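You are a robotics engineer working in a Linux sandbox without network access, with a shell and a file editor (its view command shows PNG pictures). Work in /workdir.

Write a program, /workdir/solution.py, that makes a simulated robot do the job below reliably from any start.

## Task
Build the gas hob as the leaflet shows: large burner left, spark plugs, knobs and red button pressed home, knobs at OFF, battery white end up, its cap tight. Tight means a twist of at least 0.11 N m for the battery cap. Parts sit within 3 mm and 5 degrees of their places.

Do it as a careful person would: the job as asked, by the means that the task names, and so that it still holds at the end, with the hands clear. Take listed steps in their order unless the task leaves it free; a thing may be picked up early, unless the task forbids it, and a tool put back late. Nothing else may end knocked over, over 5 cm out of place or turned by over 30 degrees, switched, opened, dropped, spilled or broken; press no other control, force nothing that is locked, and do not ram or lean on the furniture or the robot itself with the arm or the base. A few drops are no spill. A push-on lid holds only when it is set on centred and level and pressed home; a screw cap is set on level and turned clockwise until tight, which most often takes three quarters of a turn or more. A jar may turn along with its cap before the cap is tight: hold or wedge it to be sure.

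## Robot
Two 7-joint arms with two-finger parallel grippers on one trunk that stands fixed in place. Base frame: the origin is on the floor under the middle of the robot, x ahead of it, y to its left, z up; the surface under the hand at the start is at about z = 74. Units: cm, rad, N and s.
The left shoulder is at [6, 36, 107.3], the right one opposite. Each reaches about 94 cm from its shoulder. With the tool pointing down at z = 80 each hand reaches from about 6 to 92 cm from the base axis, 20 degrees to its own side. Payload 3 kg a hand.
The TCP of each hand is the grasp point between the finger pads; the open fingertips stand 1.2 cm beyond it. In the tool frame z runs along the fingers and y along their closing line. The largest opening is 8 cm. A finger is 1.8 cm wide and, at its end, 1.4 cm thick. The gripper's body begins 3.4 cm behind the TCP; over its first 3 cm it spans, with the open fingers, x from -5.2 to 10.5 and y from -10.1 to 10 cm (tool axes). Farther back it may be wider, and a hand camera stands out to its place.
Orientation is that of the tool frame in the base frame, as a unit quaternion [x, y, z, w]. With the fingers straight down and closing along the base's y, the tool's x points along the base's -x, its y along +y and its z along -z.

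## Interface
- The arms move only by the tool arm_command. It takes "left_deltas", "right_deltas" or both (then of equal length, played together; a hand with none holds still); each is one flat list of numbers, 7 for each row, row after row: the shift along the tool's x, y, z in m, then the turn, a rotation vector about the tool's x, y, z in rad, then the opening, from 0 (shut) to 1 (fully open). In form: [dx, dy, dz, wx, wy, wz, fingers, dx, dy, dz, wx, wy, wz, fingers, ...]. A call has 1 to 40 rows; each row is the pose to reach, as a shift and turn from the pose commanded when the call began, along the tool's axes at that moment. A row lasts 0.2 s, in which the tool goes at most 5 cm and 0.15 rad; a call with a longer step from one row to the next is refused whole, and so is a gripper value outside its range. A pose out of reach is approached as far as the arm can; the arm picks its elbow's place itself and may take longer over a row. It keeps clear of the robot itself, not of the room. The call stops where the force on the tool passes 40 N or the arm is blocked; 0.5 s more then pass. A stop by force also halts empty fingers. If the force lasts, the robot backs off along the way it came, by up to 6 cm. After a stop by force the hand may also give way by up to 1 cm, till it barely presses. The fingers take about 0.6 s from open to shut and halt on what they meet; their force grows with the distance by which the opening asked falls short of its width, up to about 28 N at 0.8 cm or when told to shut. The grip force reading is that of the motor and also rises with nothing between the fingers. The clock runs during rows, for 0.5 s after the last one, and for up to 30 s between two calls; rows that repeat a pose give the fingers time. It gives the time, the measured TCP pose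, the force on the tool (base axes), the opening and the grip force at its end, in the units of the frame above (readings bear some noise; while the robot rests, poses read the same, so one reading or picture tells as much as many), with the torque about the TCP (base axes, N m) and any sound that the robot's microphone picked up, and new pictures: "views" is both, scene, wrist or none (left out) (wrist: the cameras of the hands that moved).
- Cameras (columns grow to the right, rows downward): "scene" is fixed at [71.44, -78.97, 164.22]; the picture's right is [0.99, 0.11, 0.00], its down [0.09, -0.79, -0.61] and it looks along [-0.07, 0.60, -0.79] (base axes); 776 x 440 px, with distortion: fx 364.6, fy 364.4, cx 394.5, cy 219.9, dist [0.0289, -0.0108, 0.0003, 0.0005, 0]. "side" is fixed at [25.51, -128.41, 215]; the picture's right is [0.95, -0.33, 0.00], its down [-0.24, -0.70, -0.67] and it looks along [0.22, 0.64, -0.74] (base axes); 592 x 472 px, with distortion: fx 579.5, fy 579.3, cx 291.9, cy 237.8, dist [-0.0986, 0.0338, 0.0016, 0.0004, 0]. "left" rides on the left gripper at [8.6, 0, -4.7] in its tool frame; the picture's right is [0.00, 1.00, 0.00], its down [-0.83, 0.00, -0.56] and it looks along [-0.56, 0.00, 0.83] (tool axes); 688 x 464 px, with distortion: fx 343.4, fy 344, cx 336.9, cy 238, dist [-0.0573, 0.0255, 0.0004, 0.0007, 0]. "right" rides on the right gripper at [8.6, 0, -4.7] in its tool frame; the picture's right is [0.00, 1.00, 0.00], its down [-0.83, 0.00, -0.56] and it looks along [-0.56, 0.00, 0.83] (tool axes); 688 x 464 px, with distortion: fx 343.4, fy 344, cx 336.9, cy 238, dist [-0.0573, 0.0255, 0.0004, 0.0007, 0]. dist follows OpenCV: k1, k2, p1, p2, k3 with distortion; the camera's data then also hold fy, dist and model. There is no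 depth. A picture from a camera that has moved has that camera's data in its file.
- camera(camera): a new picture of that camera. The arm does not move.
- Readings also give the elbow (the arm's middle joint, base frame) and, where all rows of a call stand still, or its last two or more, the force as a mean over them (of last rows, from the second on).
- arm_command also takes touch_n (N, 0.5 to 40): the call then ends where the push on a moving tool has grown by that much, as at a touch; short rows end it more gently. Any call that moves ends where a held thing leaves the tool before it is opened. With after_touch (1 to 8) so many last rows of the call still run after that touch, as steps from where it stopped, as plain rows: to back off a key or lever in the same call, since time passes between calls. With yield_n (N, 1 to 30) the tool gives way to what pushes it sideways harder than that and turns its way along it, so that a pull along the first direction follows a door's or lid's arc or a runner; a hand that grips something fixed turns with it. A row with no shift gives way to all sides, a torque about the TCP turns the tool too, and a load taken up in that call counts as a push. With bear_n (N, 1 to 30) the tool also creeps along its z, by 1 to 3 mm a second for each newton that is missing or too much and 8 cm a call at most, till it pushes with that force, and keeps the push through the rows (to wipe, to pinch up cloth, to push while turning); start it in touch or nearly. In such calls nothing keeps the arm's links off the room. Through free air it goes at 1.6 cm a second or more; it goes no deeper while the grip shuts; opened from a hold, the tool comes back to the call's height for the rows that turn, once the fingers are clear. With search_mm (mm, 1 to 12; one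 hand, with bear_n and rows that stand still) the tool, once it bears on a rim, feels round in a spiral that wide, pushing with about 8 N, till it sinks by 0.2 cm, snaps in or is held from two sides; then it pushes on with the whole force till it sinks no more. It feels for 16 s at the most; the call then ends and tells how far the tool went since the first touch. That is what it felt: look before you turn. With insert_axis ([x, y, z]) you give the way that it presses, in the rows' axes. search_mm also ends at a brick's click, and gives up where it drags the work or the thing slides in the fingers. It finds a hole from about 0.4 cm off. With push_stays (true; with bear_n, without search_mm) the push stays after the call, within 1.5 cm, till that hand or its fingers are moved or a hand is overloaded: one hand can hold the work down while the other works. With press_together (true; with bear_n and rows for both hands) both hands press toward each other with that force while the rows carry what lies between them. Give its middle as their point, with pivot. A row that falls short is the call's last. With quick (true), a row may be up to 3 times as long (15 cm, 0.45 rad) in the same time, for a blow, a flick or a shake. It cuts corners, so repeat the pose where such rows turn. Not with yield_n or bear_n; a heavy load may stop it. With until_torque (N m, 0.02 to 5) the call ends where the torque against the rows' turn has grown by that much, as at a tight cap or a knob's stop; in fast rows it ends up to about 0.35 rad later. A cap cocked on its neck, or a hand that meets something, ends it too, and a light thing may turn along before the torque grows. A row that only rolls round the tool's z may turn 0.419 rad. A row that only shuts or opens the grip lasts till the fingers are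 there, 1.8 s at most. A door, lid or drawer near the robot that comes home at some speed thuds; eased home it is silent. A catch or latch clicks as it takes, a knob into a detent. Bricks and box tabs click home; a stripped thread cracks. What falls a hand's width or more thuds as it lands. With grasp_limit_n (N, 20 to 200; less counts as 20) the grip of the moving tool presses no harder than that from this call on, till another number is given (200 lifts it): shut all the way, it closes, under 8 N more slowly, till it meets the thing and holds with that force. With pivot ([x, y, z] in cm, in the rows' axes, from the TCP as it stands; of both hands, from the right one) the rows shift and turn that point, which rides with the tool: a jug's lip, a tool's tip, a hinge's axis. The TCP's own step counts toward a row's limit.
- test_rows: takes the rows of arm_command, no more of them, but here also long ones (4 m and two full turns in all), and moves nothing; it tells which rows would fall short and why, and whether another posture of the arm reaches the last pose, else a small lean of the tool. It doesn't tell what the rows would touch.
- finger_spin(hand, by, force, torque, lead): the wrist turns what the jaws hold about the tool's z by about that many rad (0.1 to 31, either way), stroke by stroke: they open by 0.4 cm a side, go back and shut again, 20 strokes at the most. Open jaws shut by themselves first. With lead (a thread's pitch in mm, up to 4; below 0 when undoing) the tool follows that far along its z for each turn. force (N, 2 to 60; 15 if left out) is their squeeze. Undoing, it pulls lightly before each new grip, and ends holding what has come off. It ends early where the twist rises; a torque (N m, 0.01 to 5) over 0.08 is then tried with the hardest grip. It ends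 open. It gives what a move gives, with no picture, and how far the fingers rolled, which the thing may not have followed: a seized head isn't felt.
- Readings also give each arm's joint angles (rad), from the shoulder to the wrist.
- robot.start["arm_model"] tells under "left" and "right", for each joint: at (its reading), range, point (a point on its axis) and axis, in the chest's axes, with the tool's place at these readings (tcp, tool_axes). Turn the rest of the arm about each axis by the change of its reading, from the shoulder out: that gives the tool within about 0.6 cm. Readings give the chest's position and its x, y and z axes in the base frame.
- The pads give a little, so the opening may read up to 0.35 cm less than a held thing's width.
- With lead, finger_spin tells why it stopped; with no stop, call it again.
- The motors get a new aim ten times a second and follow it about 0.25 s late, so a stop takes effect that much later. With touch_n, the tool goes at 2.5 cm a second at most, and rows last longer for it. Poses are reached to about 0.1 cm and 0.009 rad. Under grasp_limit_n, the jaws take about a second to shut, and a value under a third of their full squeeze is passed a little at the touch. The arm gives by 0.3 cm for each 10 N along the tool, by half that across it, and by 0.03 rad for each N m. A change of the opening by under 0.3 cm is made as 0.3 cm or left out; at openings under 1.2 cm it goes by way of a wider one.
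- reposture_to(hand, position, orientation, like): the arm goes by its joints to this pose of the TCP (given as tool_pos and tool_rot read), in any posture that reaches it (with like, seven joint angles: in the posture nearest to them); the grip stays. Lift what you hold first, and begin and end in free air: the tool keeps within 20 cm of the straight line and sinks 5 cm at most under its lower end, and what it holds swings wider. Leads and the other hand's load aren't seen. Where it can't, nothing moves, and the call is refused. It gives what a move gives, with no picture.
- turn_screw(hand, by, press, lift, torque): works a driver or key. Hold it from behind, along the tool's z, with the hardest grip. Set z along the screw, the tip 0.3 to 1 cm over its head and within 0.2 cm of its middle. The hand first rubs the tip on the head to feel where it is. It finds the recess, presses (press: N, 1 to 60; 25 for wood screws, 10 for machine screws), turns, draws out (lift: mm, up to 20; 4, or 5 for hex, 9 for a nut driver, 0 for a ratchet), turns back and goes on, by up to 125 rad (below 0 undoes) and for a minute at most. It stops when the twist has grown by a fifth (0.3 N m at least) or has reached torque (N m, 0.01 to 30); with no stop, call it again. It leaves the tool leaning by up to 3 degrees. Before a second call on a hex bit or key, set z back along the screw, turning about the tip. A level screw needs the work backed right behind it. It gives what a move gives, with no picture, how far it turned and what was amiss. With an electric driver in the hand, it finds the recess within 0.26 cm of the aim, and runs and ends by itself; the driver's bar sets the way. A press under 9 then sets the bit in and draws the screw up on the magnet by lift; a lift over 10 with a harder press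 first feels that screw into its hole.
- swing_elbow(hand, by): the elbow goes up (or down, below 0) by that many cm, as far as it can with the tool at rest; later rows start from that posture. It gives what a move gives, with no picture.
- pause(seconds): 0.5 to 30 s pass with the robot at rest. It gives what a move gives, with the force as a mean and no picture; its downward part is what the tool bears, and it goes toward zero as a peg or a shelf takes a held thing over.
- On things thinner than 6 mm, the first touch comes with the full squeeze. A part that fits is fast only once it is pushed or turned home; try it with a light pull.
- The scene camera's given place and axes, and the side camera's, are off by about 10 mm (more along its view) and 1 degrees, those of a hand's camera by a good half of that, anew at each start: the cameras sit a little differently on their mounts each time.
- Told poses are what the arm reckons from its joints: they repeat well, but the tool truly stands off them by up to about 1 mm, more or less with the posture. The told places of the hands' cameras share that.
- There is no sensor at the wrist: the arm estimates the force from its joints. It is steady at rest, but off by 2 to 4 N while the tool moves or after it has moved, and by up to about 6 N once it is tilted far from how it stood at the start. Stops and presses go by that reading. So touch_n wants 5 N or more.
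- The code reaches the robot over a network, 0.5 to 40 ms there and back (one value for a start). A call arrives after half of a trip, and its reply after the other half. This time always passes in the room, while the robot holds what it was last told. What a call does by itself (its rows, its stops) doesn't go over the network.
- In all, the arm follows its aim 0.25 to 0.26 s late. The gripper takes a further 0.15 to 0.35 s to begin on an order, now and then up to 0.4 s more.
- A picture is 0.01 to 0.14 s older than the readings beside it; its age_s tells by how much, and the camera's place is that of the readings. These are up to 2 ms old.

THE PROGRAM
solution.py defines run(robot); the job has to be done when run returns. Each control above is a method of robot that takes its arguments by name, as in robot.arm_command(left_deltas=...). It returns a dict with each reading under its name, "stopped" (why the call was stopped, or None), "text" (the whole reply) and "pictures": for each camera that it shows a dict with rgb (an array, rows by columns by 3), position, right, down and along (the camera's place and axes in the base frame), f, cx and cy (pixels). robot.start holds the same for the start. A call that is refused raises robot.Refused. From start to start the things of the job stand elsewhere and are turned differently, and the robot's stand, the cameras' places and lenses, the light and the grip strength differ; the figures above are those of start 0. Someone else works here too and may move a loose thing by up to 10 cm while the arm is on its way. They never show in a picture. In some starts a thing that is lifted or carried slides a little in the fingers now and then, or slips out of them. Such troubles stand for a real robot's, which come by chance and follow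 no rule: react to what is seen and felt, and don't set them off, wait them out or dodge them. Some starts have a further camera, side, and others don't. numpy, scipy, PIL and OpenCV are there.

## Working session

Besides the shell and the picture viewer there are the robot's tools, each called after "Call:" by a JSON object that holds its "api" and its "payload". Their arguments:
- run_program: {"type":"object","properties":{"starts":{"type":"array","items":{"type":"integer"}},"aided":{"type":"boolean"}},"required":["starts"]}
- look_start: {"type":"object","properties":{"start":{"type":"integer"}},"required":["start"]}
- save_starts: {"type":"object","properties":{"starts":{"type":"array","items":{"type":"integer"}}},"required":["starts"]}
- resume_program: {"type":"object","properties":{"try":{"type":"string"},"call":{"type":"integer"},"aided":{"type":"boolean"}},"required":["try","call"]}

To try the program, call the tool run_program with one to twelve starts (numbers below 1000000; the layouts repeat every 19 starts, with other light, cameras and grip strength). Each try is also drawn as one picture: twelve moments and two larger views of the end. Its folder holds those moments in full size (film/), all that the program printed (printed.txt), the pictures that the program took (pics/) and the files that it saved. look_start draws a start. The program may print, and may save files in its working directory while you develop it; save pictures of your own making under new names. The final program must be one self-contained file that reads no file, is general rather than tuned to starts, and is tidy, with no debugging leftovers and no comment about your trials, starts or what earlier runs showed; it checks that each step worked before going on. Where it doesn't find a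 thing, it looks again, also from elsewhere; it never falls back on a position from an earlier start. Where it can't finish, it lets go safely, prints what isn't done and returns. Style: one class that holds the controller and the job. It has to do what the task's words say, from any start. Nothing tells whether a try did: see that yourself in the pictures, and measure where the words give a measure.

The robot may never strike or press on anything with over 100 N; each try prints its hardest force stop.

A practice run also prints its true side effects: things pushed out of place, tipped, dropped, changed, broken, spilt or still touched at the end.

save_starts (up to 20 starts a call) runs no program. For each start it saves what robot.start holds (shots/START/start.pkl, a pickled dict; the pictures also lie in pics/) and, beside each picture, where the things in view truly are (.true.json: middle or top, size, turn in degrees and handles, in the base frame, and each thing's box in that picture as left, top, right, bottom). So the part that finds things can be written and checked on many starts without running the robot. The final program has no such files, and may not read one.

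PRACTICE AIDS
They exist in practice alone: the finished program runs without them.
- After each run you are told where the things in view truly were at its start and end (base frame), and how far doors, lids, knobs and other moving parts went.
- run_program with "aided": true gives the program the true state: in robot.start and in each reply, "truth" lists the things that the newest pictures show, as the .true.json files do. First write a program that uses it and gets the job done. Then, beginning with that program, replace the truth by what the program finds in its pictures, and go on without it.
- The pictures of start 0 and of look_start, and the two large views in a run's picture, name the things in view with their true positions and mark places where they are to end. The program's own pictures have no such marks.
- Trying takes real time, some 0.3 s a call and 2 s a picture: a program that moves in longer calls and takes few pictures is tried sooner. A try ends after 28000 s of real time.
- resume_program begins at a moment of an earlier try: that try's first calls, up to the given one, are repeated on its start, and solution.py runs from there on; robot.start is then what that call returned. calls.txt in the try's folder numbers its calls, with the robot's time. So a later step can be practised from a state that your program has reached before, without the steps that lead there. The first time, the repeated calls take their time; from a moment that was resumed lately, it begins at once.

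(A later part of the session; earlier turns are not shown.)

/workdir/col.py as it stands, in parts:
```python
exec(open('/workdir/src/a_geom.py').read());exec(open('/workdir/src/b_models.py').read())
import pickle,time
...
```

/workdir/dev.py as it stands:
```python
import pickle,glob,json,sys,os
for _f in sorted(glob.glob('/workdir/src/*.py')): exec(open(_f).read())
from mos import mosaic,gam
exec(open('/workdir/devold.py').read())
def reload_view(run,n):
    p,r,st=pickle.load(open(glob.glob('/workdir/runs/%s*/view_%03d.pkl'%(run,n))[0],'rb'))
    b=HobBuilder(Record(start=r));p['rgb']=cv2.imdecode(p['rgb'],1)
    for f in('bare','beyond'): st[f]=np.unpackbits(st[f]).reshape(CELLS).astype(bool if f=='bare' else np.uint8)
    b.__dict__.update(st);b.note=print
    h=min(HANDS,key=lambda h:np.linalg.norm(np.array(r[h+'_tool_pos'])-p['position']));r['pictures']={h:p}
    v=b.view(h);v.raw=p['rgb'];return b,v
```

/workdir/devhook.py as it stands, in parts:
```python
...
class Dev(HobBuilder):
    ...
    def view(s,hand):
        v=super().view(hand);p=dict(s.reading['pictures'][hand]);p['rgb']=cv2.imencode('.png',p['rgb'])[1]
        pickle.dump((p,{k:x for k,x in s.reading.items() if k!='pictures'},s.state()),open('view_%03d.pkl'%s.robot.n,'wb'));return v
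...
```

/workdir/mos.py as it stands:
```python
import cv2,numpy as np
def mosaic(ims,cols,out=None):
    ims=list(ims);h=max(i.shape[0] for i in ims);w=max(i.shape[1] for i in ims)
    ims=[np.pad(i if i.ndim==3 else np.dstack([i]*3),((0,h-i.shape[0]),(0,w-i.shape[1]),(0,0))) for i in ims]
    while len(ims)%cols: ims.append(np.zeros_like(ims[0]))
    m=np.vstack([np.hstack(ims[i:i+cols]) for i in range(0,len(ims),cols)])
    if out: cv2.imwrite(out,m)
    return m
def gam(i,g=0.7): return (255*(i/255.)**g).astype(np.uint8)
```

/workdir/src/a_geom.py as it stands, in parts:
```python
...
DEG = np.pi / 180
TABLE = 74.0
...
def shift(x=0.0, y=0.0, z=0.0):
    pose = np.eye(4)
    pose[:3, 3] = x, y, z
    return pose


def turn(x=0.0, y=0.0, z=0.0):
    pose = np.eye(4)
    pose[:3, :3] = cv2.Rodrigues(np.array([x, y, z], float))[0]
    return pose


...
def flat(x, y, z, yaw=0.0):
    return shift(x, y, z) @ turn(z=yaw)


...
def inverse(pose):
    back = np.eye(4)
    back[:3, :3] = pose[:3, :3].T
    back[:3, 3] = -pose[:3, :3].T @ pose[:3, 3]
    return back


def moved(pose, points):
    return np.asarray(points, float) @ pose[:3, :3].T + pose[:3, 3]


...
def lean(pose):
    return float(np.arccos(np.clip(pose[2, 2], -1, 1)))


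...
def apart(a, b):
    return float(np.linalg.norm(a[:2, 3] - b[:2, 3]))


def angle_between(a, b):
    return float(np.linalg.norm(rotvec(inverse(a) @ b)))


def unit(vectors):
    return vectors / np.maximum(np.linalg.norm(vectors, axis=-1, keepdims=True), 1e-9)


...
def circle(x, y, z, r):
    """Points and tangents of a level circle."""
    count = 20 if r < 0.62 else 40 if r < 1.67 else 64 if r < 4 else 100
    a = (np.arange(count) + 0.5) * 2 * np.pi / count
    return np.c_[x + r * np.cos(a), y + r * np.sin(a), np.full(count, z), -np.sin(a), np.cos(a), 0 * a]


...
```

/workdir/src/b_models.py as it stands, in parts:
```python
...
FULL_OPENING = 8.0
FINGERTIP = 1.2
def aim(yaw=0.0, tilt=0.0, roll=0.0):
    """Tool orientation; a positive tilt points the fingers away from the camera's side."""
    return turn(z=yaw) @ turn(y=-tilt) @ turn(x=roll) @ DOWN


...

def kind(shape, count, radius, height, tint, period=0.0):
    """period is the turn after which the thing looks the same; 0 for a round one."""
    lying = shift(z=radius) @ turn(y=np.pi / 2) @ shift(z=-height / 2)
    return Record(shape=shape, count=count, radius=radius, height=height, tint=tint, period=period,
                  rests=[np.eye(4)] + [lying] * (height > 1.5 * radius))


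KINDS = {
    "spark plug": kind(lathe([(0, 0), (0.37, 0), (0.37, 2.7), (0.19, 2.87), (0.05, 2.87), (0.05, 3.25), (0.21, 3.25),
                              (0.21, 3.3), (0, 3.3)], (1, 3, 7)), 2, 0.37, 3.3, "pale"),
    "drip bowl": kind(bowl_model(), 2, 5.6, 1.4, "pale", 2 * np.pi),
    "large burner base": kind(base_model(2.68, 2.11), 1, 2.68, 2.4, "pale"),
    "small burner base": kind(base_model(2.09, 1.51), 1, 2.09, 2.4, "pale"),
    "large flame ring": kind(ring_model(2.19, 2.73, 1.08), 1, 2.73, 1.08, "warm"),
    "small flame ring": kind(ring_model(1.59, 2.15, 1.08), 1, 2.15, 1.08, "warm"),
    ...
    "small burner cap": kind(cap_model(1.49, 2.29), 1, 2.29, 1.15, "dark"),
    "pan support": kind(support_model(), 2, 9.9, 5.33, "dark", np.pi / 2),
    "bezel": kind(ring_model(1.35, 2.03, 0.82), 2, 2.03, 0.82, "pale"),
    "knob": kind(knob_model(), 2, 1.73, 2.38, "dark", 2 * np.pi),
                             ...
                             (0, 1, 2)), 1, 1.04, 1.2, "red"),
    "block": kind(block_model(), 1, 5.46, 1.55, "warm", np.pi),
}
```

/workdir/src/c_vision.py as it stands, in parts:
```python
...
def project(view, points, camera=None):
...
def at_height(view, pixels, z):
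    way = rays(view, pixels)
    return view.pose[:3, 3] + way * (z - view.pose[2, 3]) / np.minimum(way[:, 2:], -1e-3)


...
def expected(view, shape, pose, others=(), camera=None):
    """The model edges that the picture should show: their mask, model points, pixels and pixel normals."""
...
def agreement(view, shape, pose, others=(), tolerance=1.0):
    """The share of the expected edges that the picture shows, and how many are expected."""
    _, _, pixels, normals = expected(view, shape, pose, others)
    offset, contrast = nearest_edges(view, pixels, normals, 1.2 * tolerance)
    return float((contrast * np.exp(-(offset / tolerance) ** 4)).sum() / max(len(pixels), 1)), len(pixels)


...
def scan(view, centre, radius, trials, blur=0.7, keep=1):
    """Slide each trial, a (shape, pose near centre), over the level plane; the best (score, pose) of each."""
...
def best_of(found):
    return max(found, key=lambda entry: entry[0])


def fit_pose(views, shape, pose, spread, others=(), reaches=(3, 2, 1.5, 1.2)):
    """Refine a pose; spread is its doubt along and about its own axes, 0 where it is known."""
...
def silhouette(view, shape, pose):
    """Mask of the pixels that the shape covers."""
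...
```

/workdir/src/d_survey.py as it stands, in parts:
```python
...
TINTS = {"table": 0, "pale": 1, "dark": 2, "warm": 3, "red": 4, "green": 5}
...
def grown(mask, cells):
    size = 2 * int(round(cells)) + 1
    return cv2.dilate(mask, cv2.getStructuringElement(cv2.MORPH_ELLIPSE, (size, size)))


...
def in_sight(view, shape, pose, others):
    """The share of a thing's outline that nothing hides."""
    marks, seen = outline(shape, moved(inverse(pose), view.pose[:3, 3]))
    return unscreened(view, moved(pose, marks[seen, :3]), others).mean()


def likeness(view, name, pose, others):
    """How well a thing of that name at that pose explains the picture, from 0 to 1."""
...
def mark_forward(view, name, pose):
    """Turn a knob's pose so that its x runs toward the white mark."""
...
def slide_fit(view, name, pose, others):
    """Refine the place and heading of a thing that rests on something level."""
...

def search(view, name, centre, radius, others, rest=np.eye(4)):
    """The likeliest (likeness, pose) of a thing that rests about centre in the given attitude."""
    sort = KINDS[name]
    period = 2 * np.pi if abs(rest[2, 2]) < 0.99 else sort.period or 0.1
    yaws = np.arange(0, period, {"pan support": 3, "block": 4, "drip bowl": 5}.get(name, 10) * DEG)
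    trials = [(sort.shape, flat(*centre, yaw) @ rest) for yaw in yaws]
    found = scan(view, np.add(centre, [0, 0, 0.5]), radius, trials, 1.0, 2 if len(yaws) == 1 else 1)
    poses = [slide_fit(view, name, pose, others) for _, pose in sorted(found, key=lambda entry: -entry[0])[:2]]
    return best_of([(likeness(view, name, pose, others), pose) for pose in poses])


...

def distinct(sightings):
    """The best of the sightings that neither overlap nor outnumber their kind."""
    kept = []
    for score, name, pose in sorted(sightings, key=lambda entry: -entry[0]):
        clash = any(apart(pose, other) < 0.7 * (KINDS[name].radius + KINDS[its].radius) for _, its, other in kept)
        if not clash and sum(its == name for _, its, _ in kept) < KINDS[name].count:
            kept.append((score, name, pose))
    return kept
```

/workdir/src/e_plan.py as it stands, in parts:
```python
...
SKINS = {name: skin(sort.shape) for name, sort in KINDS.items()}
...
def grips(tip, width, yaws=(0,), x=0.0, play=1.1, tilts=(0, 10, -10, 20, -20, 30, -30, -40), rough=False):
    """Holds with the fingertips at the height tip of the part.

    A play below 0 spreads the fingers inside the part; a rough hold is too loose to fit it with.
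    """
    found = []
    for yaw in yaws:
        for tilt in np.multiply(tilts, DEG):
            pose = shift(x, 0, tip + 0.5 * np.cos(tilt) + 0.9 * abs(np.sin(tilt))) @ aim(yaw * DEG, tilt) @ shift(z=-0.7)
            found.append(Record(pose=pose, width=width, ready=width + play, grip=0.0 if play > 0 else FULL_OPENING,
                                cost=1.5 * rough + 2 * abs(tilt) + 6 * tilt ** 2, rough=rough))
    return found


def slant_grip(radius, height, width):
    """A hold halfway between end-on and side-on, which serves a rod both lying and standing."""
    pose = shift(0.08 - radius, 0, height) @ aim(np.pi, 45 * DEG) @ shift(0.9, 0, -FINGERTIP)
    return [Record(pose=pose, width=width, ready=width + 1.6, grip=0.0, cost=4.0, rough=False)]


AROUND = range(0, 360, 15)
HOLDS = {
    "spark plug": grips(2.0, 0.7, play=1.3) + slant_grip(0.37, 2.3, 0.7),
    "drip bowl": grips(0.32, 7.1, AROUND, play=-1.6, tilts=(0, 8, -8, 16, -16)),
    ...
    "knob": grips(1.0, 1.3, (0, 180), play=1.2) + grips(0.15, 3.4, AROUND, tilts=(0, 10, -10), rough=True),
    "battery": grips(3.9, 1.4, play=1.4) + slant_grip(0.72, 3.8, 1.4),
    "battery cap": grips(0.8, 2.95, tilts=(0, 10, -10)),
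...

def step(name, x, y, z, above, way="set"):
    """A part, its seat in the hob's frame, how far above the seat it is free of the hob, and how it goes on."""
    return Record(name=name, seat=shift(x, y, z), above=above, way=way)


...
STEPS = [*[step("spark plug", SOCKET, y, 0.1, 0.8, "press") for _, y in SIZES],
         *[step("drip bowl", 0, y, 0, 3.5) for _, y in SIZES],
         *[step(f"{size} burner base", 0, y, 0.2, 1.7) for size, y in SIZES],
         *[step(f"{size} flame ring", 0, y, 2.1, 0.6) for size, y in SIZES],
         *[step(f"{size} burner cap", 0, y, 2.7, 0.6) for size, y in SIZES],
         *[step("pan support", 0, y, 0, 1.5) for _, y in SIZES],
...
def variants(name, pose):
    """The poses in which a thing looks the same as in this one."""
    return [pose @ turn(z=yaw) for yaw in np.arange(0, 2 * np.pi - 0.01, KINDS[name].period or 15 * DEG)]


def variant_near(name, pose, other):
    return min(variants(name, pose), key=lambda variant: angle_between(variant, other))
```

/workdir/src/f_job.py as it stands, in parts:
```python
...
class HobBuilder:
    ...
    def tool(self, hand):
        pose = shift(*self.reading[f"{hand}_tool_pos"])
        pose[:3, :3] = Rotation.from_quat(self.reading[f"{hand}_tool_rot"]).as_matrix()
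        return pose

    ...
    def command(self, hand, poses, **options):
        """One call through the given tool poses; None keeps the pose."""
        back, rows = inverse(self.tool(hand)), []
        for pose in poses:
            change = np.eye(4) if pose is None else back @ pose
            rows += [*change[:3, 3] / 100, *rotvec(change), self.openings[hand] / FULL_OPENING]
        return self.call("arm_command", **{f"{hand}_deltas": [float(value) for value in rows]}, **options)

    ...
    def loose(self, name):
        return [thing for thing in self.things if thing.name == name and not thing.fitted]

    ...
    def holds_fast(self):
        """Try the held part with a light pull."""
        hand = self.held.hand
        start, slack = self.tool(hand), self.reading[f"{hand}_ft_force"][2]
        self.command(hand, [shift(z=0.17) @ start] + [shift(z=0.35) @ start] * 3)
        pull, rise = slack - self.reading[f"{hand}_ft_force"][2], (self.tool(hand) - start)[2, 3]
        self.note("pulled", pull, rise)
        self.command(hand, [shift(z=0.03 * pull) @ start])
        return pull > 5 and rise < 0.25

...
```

```bash
cd /workdir; python3 - <<'E'
p='src/f_job.py';s=open(p).read()
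s=s.replace('''        self.command(hand, [shift(z=0.03 * pull) @ start])
        return pull > 5 and rise < 0.25''','''        self.command(hand, [shift(z=-0.35) @ self.tool(hand)])
        return pull > 4 and rise < 0.1''')
open(p,'w').write(s)
E
cat > /tmp/t.py <<'E'
exec(open('/workdir/dev.py').read())
ims=[]
run='024_start25';d='runs/'+run
for l in open(d+'/log.txt'):
    w=l.split()
    if '=====' in l: k=int(w[2]);name=STEPS[k].name
    if w[1] in('close','held') and k in(4,6,7,8,12,17,18,0):
        b,v=reload_view(run,int(w[0][1:]))
        pose=v.tool@b.held.pose if b.held else min(b.loose(name),key=lambda t:apart(t.pose,v.tool)).pose
        px=project(v,moved(pose,SKINS[name]));c=(px.min(0)+px.max(0))/2;half=np.ptp(px,axis=0).max()/2+6;S=300;kk=S/2/half
        A=np.array([[-kk,0,S/2+kk*c[0]],[0,-kk,S/2+kk*c[1]]]);ims.append(gam(cv2.warpAffine(v.raw[...,::-1],A,(S,S),flags=cv2.INTER_CUBIC),.6))
mosaic(ims,6,'v/a.png')
E
python3 /tmp/t.py
```

```text
(no output)
```

View /workdir/v/a.png

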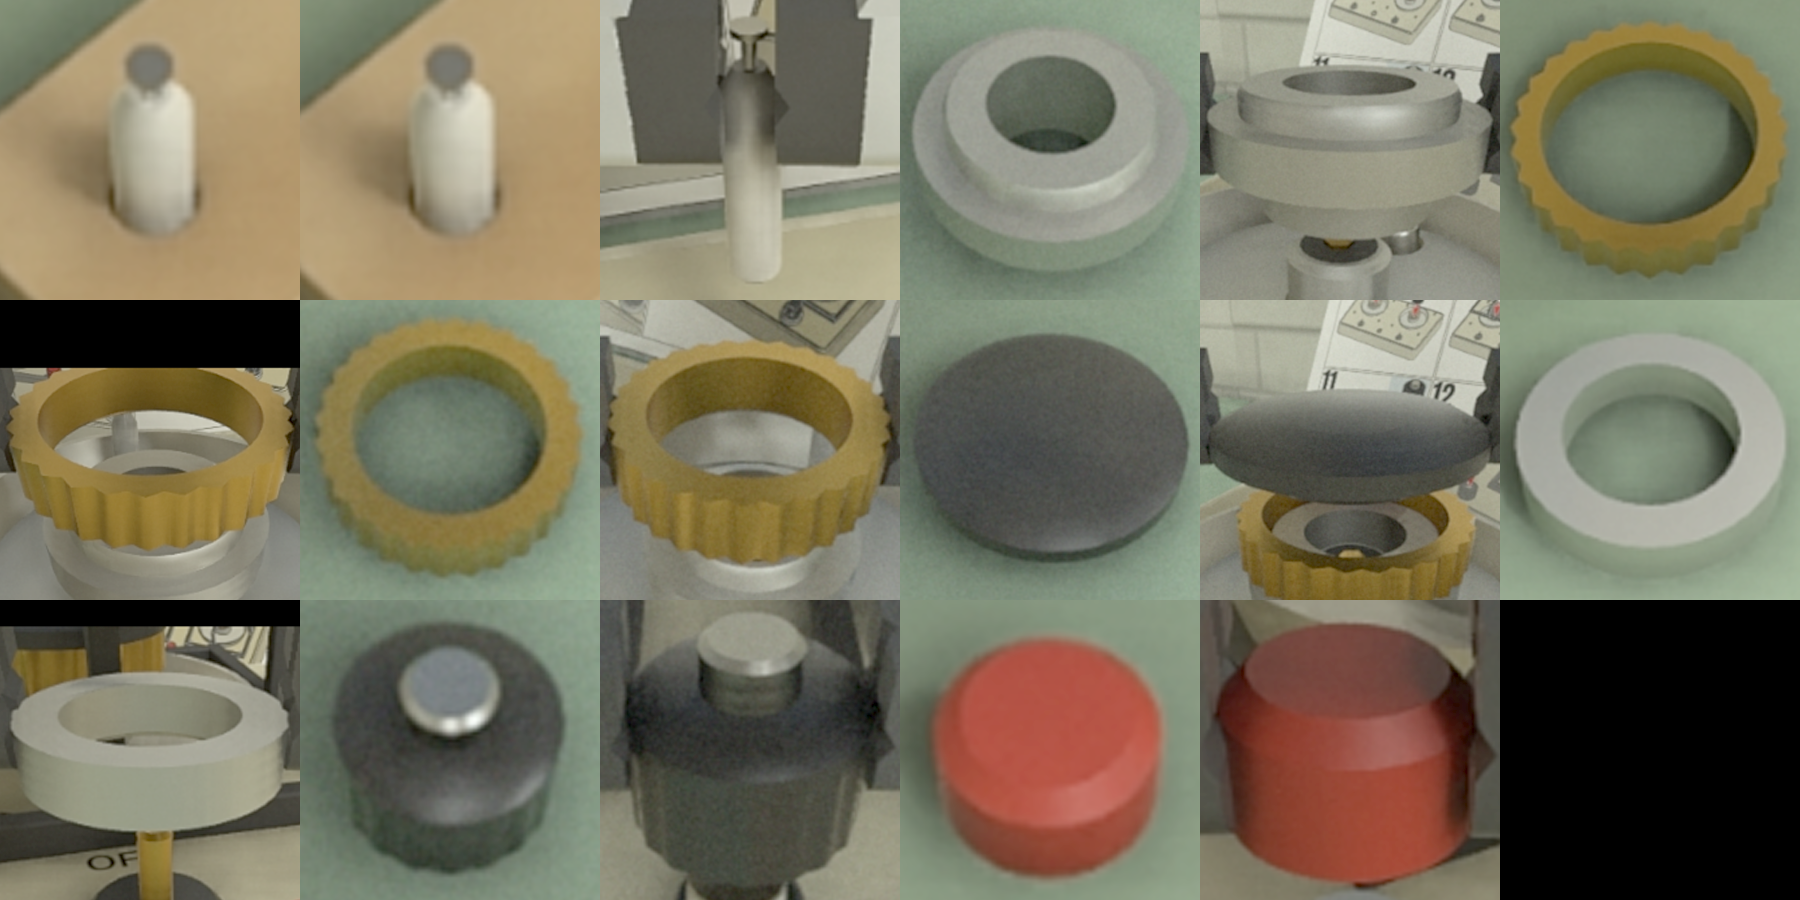

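```bash
cd /workdir
rm -rf src_v1; cp -r src src_v1
python3 - <<'E'
def sub(s,a,b,n=1):
    assert s.count(a)>=1,a
    return s.replace(a,b)
def between(s,a,b,new):
    i=s.index(a);j=s.index(b,i) if b else len(s)
    return s[:i]+new+s[j:]

p='src/b_models.py';s=open(p).read()
s=between(s,'def kind(','KINDS = {','''def kind(shape, count, radius, height, tint, period=0.0, tumble=180):
    """period is the turn after which the thing looks the same (0 if round), tumble the most that it lies tilted."""
    return Record(shape=shape, count=count, radius=radius, height=height, tint=tint, period=period, tumble=tumble * DEG,
                  slender=height > 2 * radius)


''')
s=sub(s,'1.4, "pale", 2 * np.pi)','1.4, "pale", 2 * np.pi, tumble=36)')
s=sub(s,'1.08, "warm")','1.08, "warm", tumble=90)')
s=sub(s,'"dark", np.pi / 2)','"dark", np.pi / 2, tumble=36)')
s=sub(s,'0.82, "pale")','0.82, "pale", tumble=90)')
s=sub(s,'"warm", np.pi)','"warm", np.pi, tumble=0)')
open(p,'w').write(s)

p='src/d_survey.py';s=open(p).read()
s=between(s,'def search(','def distinct(','''def search(view, name, centre, radius, others):
    """The likeliest (likeness, pose) of a thing that stands upright about centre."""
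    sort = KINDS[name]
    yaws = np.arange(0, sort.period or 0.1, {"pan support": 3, "block": 4, "drip bowl": 5}.get(name, 10) * DEG)
    trials = [(sort.shape, flat(*centre, yaw)) for yaw in yaws]
    found = scan(view, np.add(centre, [0, 0, 0.5]), radius, trials, 1.0, 2 if len(yaws) == 1 else 1)
    poses = [slide_fit(view, name, pose, others) for _, pose in sorted(found, key=lambda entry: -entry[0])[:2]]
    return best_of([(likeness(view, name, pose, others), pose) for pose in poses])


def things_in(view, mask, others, names):
    """Explain the patches of the mask by upright things on the table.

    Gives a list of (likeness, name, pose) and the patches, each with the names that its size and colour allow.
    """
    mask, found, patches = mask.astype(np.uint8), [], []
    for _ in range(30):
        count, labels, stats, _ = cv2.connectedComponentsWithStats(cv2.morphologyEx(mask, cv2.MORPH_OPEN, np.ones((3, 3))))
        if count < 2 or stats[1:, 4].max() < 60:
            break
        patch = labels == 1 + stats[1:, 4].argmax()
        pixels = np.argwhere(patch)[:, ::-1]
        points = at_height(view, pixels, TABLE + 0.7)
        centre, extent = cv2.minEnclosingCircle(points[:, :2].astype(np.float32))
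        scale = view.lens[0, 0] / np.linalg.norm(points.mean(axis=0) - view.pose[:3, 3])
        allowed = [name for name in names if (view.tints[patch] == TINTS[KINDS[name].tint]).mean() > 0.04
                   and len(pixels) > 0.5 * (KINDS[name].radius * scale) ** 2 and 0.7 * KINDS[name].radius < extent < 22]
        guesses = [(0.0, None, None)]
        for name in allowed:
            sort = KINDS[name]
            radius = max(extent - sort.radius, 0) + 0.6 * sort.height + 0.5
            score, pose = search(view, name, np.r_[centre, TABLE], radius, others)
            cover = silhouette(view, sort.shape, pose) > 0
            if (cover & patch).sum() > 0.5 * cover.sum():
                score *= min(in_sight(view, sort.shape, pose, others) + 0.1, 1) * min(0.75 + scale / 40, 1)
                guesses.append((score + 0.15 * (cover & patch).sum() / len(pixels), name, pose))
        score, name, pose = best_of(guesses)
        patches.append(Record(centre=np.r_[centre, TABLE + 0.7], extent=extent, names=allowed))
        if score > 0.6:
            found.append((score, name, pose))
            mask &= 1 - grown(silhouette(view, KINDS[name].shape, pose), 0.3 * scale)
        else:
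            mask[patch] = 0
    return found, patches


''')
s=s.rstrip('\n')+'''


def middle_of(name, pose):
    return moved(pose, [0, 0, KINDS[name].height / 2])


def attitudes(name):
    """Poses about a thing's middle that cover the ways in which it may have fallen."""
    sort = KINDS[name]
    pace = np.clip(0.5 / max(sort.radius, sort.height / 2), 6 * DEG, 18 * DEG)
    spins = np.arange(0, min(sort.period, np.pi), pace) if sort.period and name != "drip bowl" else [0]
    return [turn(z=way) @ turn(y=tilt) @ turn(z=spin - way) @ shift(z=-sort.height / 2)
            for tilt in np.linspace(0, sort.tumble, int(np.ceil(sort.tumble / pace)) + 1)
            for way in np.linspace(0, 2 * np.pi, int(2 * np.pi * np.sin(tilt) / pace) + 1, endpoint=False)
            for spin in spins]


def fallen_guesses(view, name, centre, radius, levels, others):
    """Distinct poses in which one picture may show a fallen thing, whose middle is near one of the levels."""
    sort, clear = KINDS[name], view.clear.copy()
    for shape, pose in others:
        for pixel in expected(view, shape, pose, others)[2]:
            cv2.circle(clear, np.rint(pixel).astype(int).tolist(), 2, 0, -1)
    unexplained, found, guesses = Record(**{**vars(view), "clear": clear}), [], []
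    for z in levels:
        trials = [(sort.shape, shift(*centre[:2], z) @ attitude) for attitude in attitudes(name)]
        found += scan(unexplained, np.r_[centre[:2], z], radius, trials, 1.0)
    for _, pose in sorted(found, key=lambda entry: -entry[0]):
        near = [other for other in guesses if np.hypot(*(middle_of(name, pose) - middle_of(name, other))[:2]) < 1.5]
        turns = [angle_between(pose, other) if sort.period else lean(inverse(pose) @ other) for other in near]
        if len(guesses) < 36 and len(near) < 14 and min(turns, default=np.pi) > 0.12 * sort.tumble:
            guesses.append(pose)
    return guesses


def fit_in_space(views, name, pose, others):
    """Refine a pose that the first picture suggests with the help of the second one."""
    sort = KINDS[name]
    spread = (0.5, 0.5, 0.5, 0.3, 0.3, 0.3 * bool(sort.period))
    pose = fit_pose(views[:1], sort.shape, pose, spread, (), (6, 4, 2.5))
    way = unit(middle_of(name, pose) - views[0].pose[:3, 3])
    pose = max((shift(*depth * way) @ pose for depth in np.arange(-5, 5.1, 0.25)),
               key=lambda pose: agreement(views[1], sort.shape, pose, (), 2)[0])
    pose = fit_pose(views, sort.shape, pose, spread, others, (5, 3, 2))
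    if name == "drip bowl":
        pose = max((pose @ turn(z=yaw) for yaw in np.arange(0, 360, 4) * DEG),
                   key=lambda pose: sum(agreement(view, sort.shape, pose, others, 2)[0] for view in views))
    pose = fit_pose(views, sort.shape, pose, spread, others, (2, 1.5, 1.2))
    if not sort.period:
        pose = pose @ turn(z=np.arctan2(pose[2, 1], pose[2, 0]))
    return mark_forward(views[0], name, pose)
'''
open(p,'w').write(s)

p='src/e_plan.py';s=open(p).read()
s=sub(s,"rough=rough))","rough=rough, fixed=False))")
s=between(s,'def slant_grip(','AROUND =','')
s=sub(s," + slant_grip(0.37, 2.3, 0.7)","");s=sub(s," + slant_grip(0.72, 3.8, 1.4)","")
s=sub(s,'''def step(name''','''WAISTS = {"spark plug": 2.2, "large burner base": 1.5, "small burner base": 1.5, "large flame ring": 0.7,
          "small flame ring": 0.7, "large burner cap": 0.7, "small burner cap": 0.7, "bezel": 0.5, "knob": 0.55,
          "battery": 3.8, "battery cap": 1.1, "red button": 0.65}


def grabs(name, pose):
    """Holds from above on the waist of a fallen part; they are rough unless the fingers close across its axis."""
    if name not in WAISTS or lean(pose) < 8 * DEG:
        return []
    waist, points, found = moved(pose, [0, 0, WAISTS[name]]), moved(pose, SKINS[name]), []
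    depth = np.clip(waist[2] - points[:, 2].min() - 0.07, 0.25, 0.75)
    for yaw in np.arctan2(pose[1, 2], pose[0, 2]) + np.arange(0, 360, 15) * DEG:
        for tilt in np.array([-50, -45, -38, -28, -15, 0, 10, 20]) * DEG:
            inset = max(depth * abs(np.sin(tilt)), 0.9 - 1.2 * abs(tilt))
            beyond = (depth - inset * abs(np.sin(tilt))) / np.cos(tilt)
            tool = shift(*waist) @ aim(yaw, tilt) @ shift(np.sign(tilt) * (inset - 0.9), 0, beyond - FINGERTIP)
            x, y, _ = np.abs(moved(inverse(tool), points)).T
            askew, width = abs(tool[:3, 1] @ pose[:3, 2]), 2 * y[x < 2].max()
            if width < FULL_OPENING - 1:
                found.append(Record(pose=inverse(pose) @ tool, width=width, ready=min(width + 1.4, FULL_OPENING), grip=0.0,
                                    cost=2 + 2 * abs(tilt) + 3 * askew, rough=askew > 0.02 or name == "knob", fixed=True))
    return found


def let_downs(name, hold):
    """Attitudes about the origin in which a hold can let a part go on a level surface, the most upright first."""
    upright, found = np.arctan2(-hold.pose[2, 0], -hold.pose[2, 2]), []
    for tilt in np.arange(abs(upright), -9 * DEG, -9 * DEG) * (np.sign(upright) or 1):
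        if abs(tilt) < 54 * DEG:
            attitude = aim(0, tilt) @ inverse(hold.pose)
            x, y, _ = middle_of(name, attitude)
            found.append(shift(-x, -y, -moved(attitude, SKINS[name])[:, 2].min()) @ attitude)
    return found


def step(name''')
s=between(s,'def variant_near','','''def variant_near(name, pose, other):
    return min(variants(name, pose), key=lambda variant: angle_between(variant, other))
''')
open(p,'w').write(s)
E
grep -n "sightings\|rests\|cheapest_turn\|free_spots" src/*.py
```

```text
src/d_survey.py:80:    """Refine the place and heading of a thing that rests on something level."""
src/d_survey.py:135:def distinct(sightings):
src/d_survey.py:136:    """The best of the sightings that neither overlap nor outnumber their kind."""
src/d_survey.py:138:    for score, name, pose in sorted(sightings, key=lambda entry: -entry[0]):
src/f_job.py:225:            found += self.sightings(view, sure, [name for name in KINDS if name != "spark plug"])
src/f_job.py:230:    def sightings(self, view, known, names):
src/f_job.py:259:        for score, name, pose in distinct(self.sightings(view, known, KINDS)):
src/f_job.py:369:    def cheapest_turn(self, hand, name, hold, pose, maps):
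src/f_job.py:395:                    taking, start = self.cheapest_turn(hand, thing.name, hold, source, here)
src/f_job.py:397:                        setting, end = self.cheapest_turn(hand, thing.name, hold, goal, there)
src/f_job.py:403:    def free_spots(self, name, *near):
src/f_job.py:422:        for spot in self.free_spots(thing.name, thing.pose, goal):
src/f_job.py:433:            for spot in self.free_spots(other.name, other.pose) if gap < 10 else []:
src/f_job.py:483:        return self.cheapest_turn(held.hand, held.name, hold, goal, self.maps_at(held.name, goal))[1]
src/f_job.py:509:        """Lower the held part until it rests."""
src/f_job.py:518:        """Open the fingers on a part that rests at the pose and draw back; the thing and a picture of it."""
src/f_job.py:545:        for rest in KINDS[held.name].rests:
src/f_job.py:546:            for spot in self.free_spots(held.name, self.tool(held.hand)):
src/f_job.py:548:                pose = self.cheapest_turn(held.hand, held.name, hold, spot @ rest, maps)[1]
```

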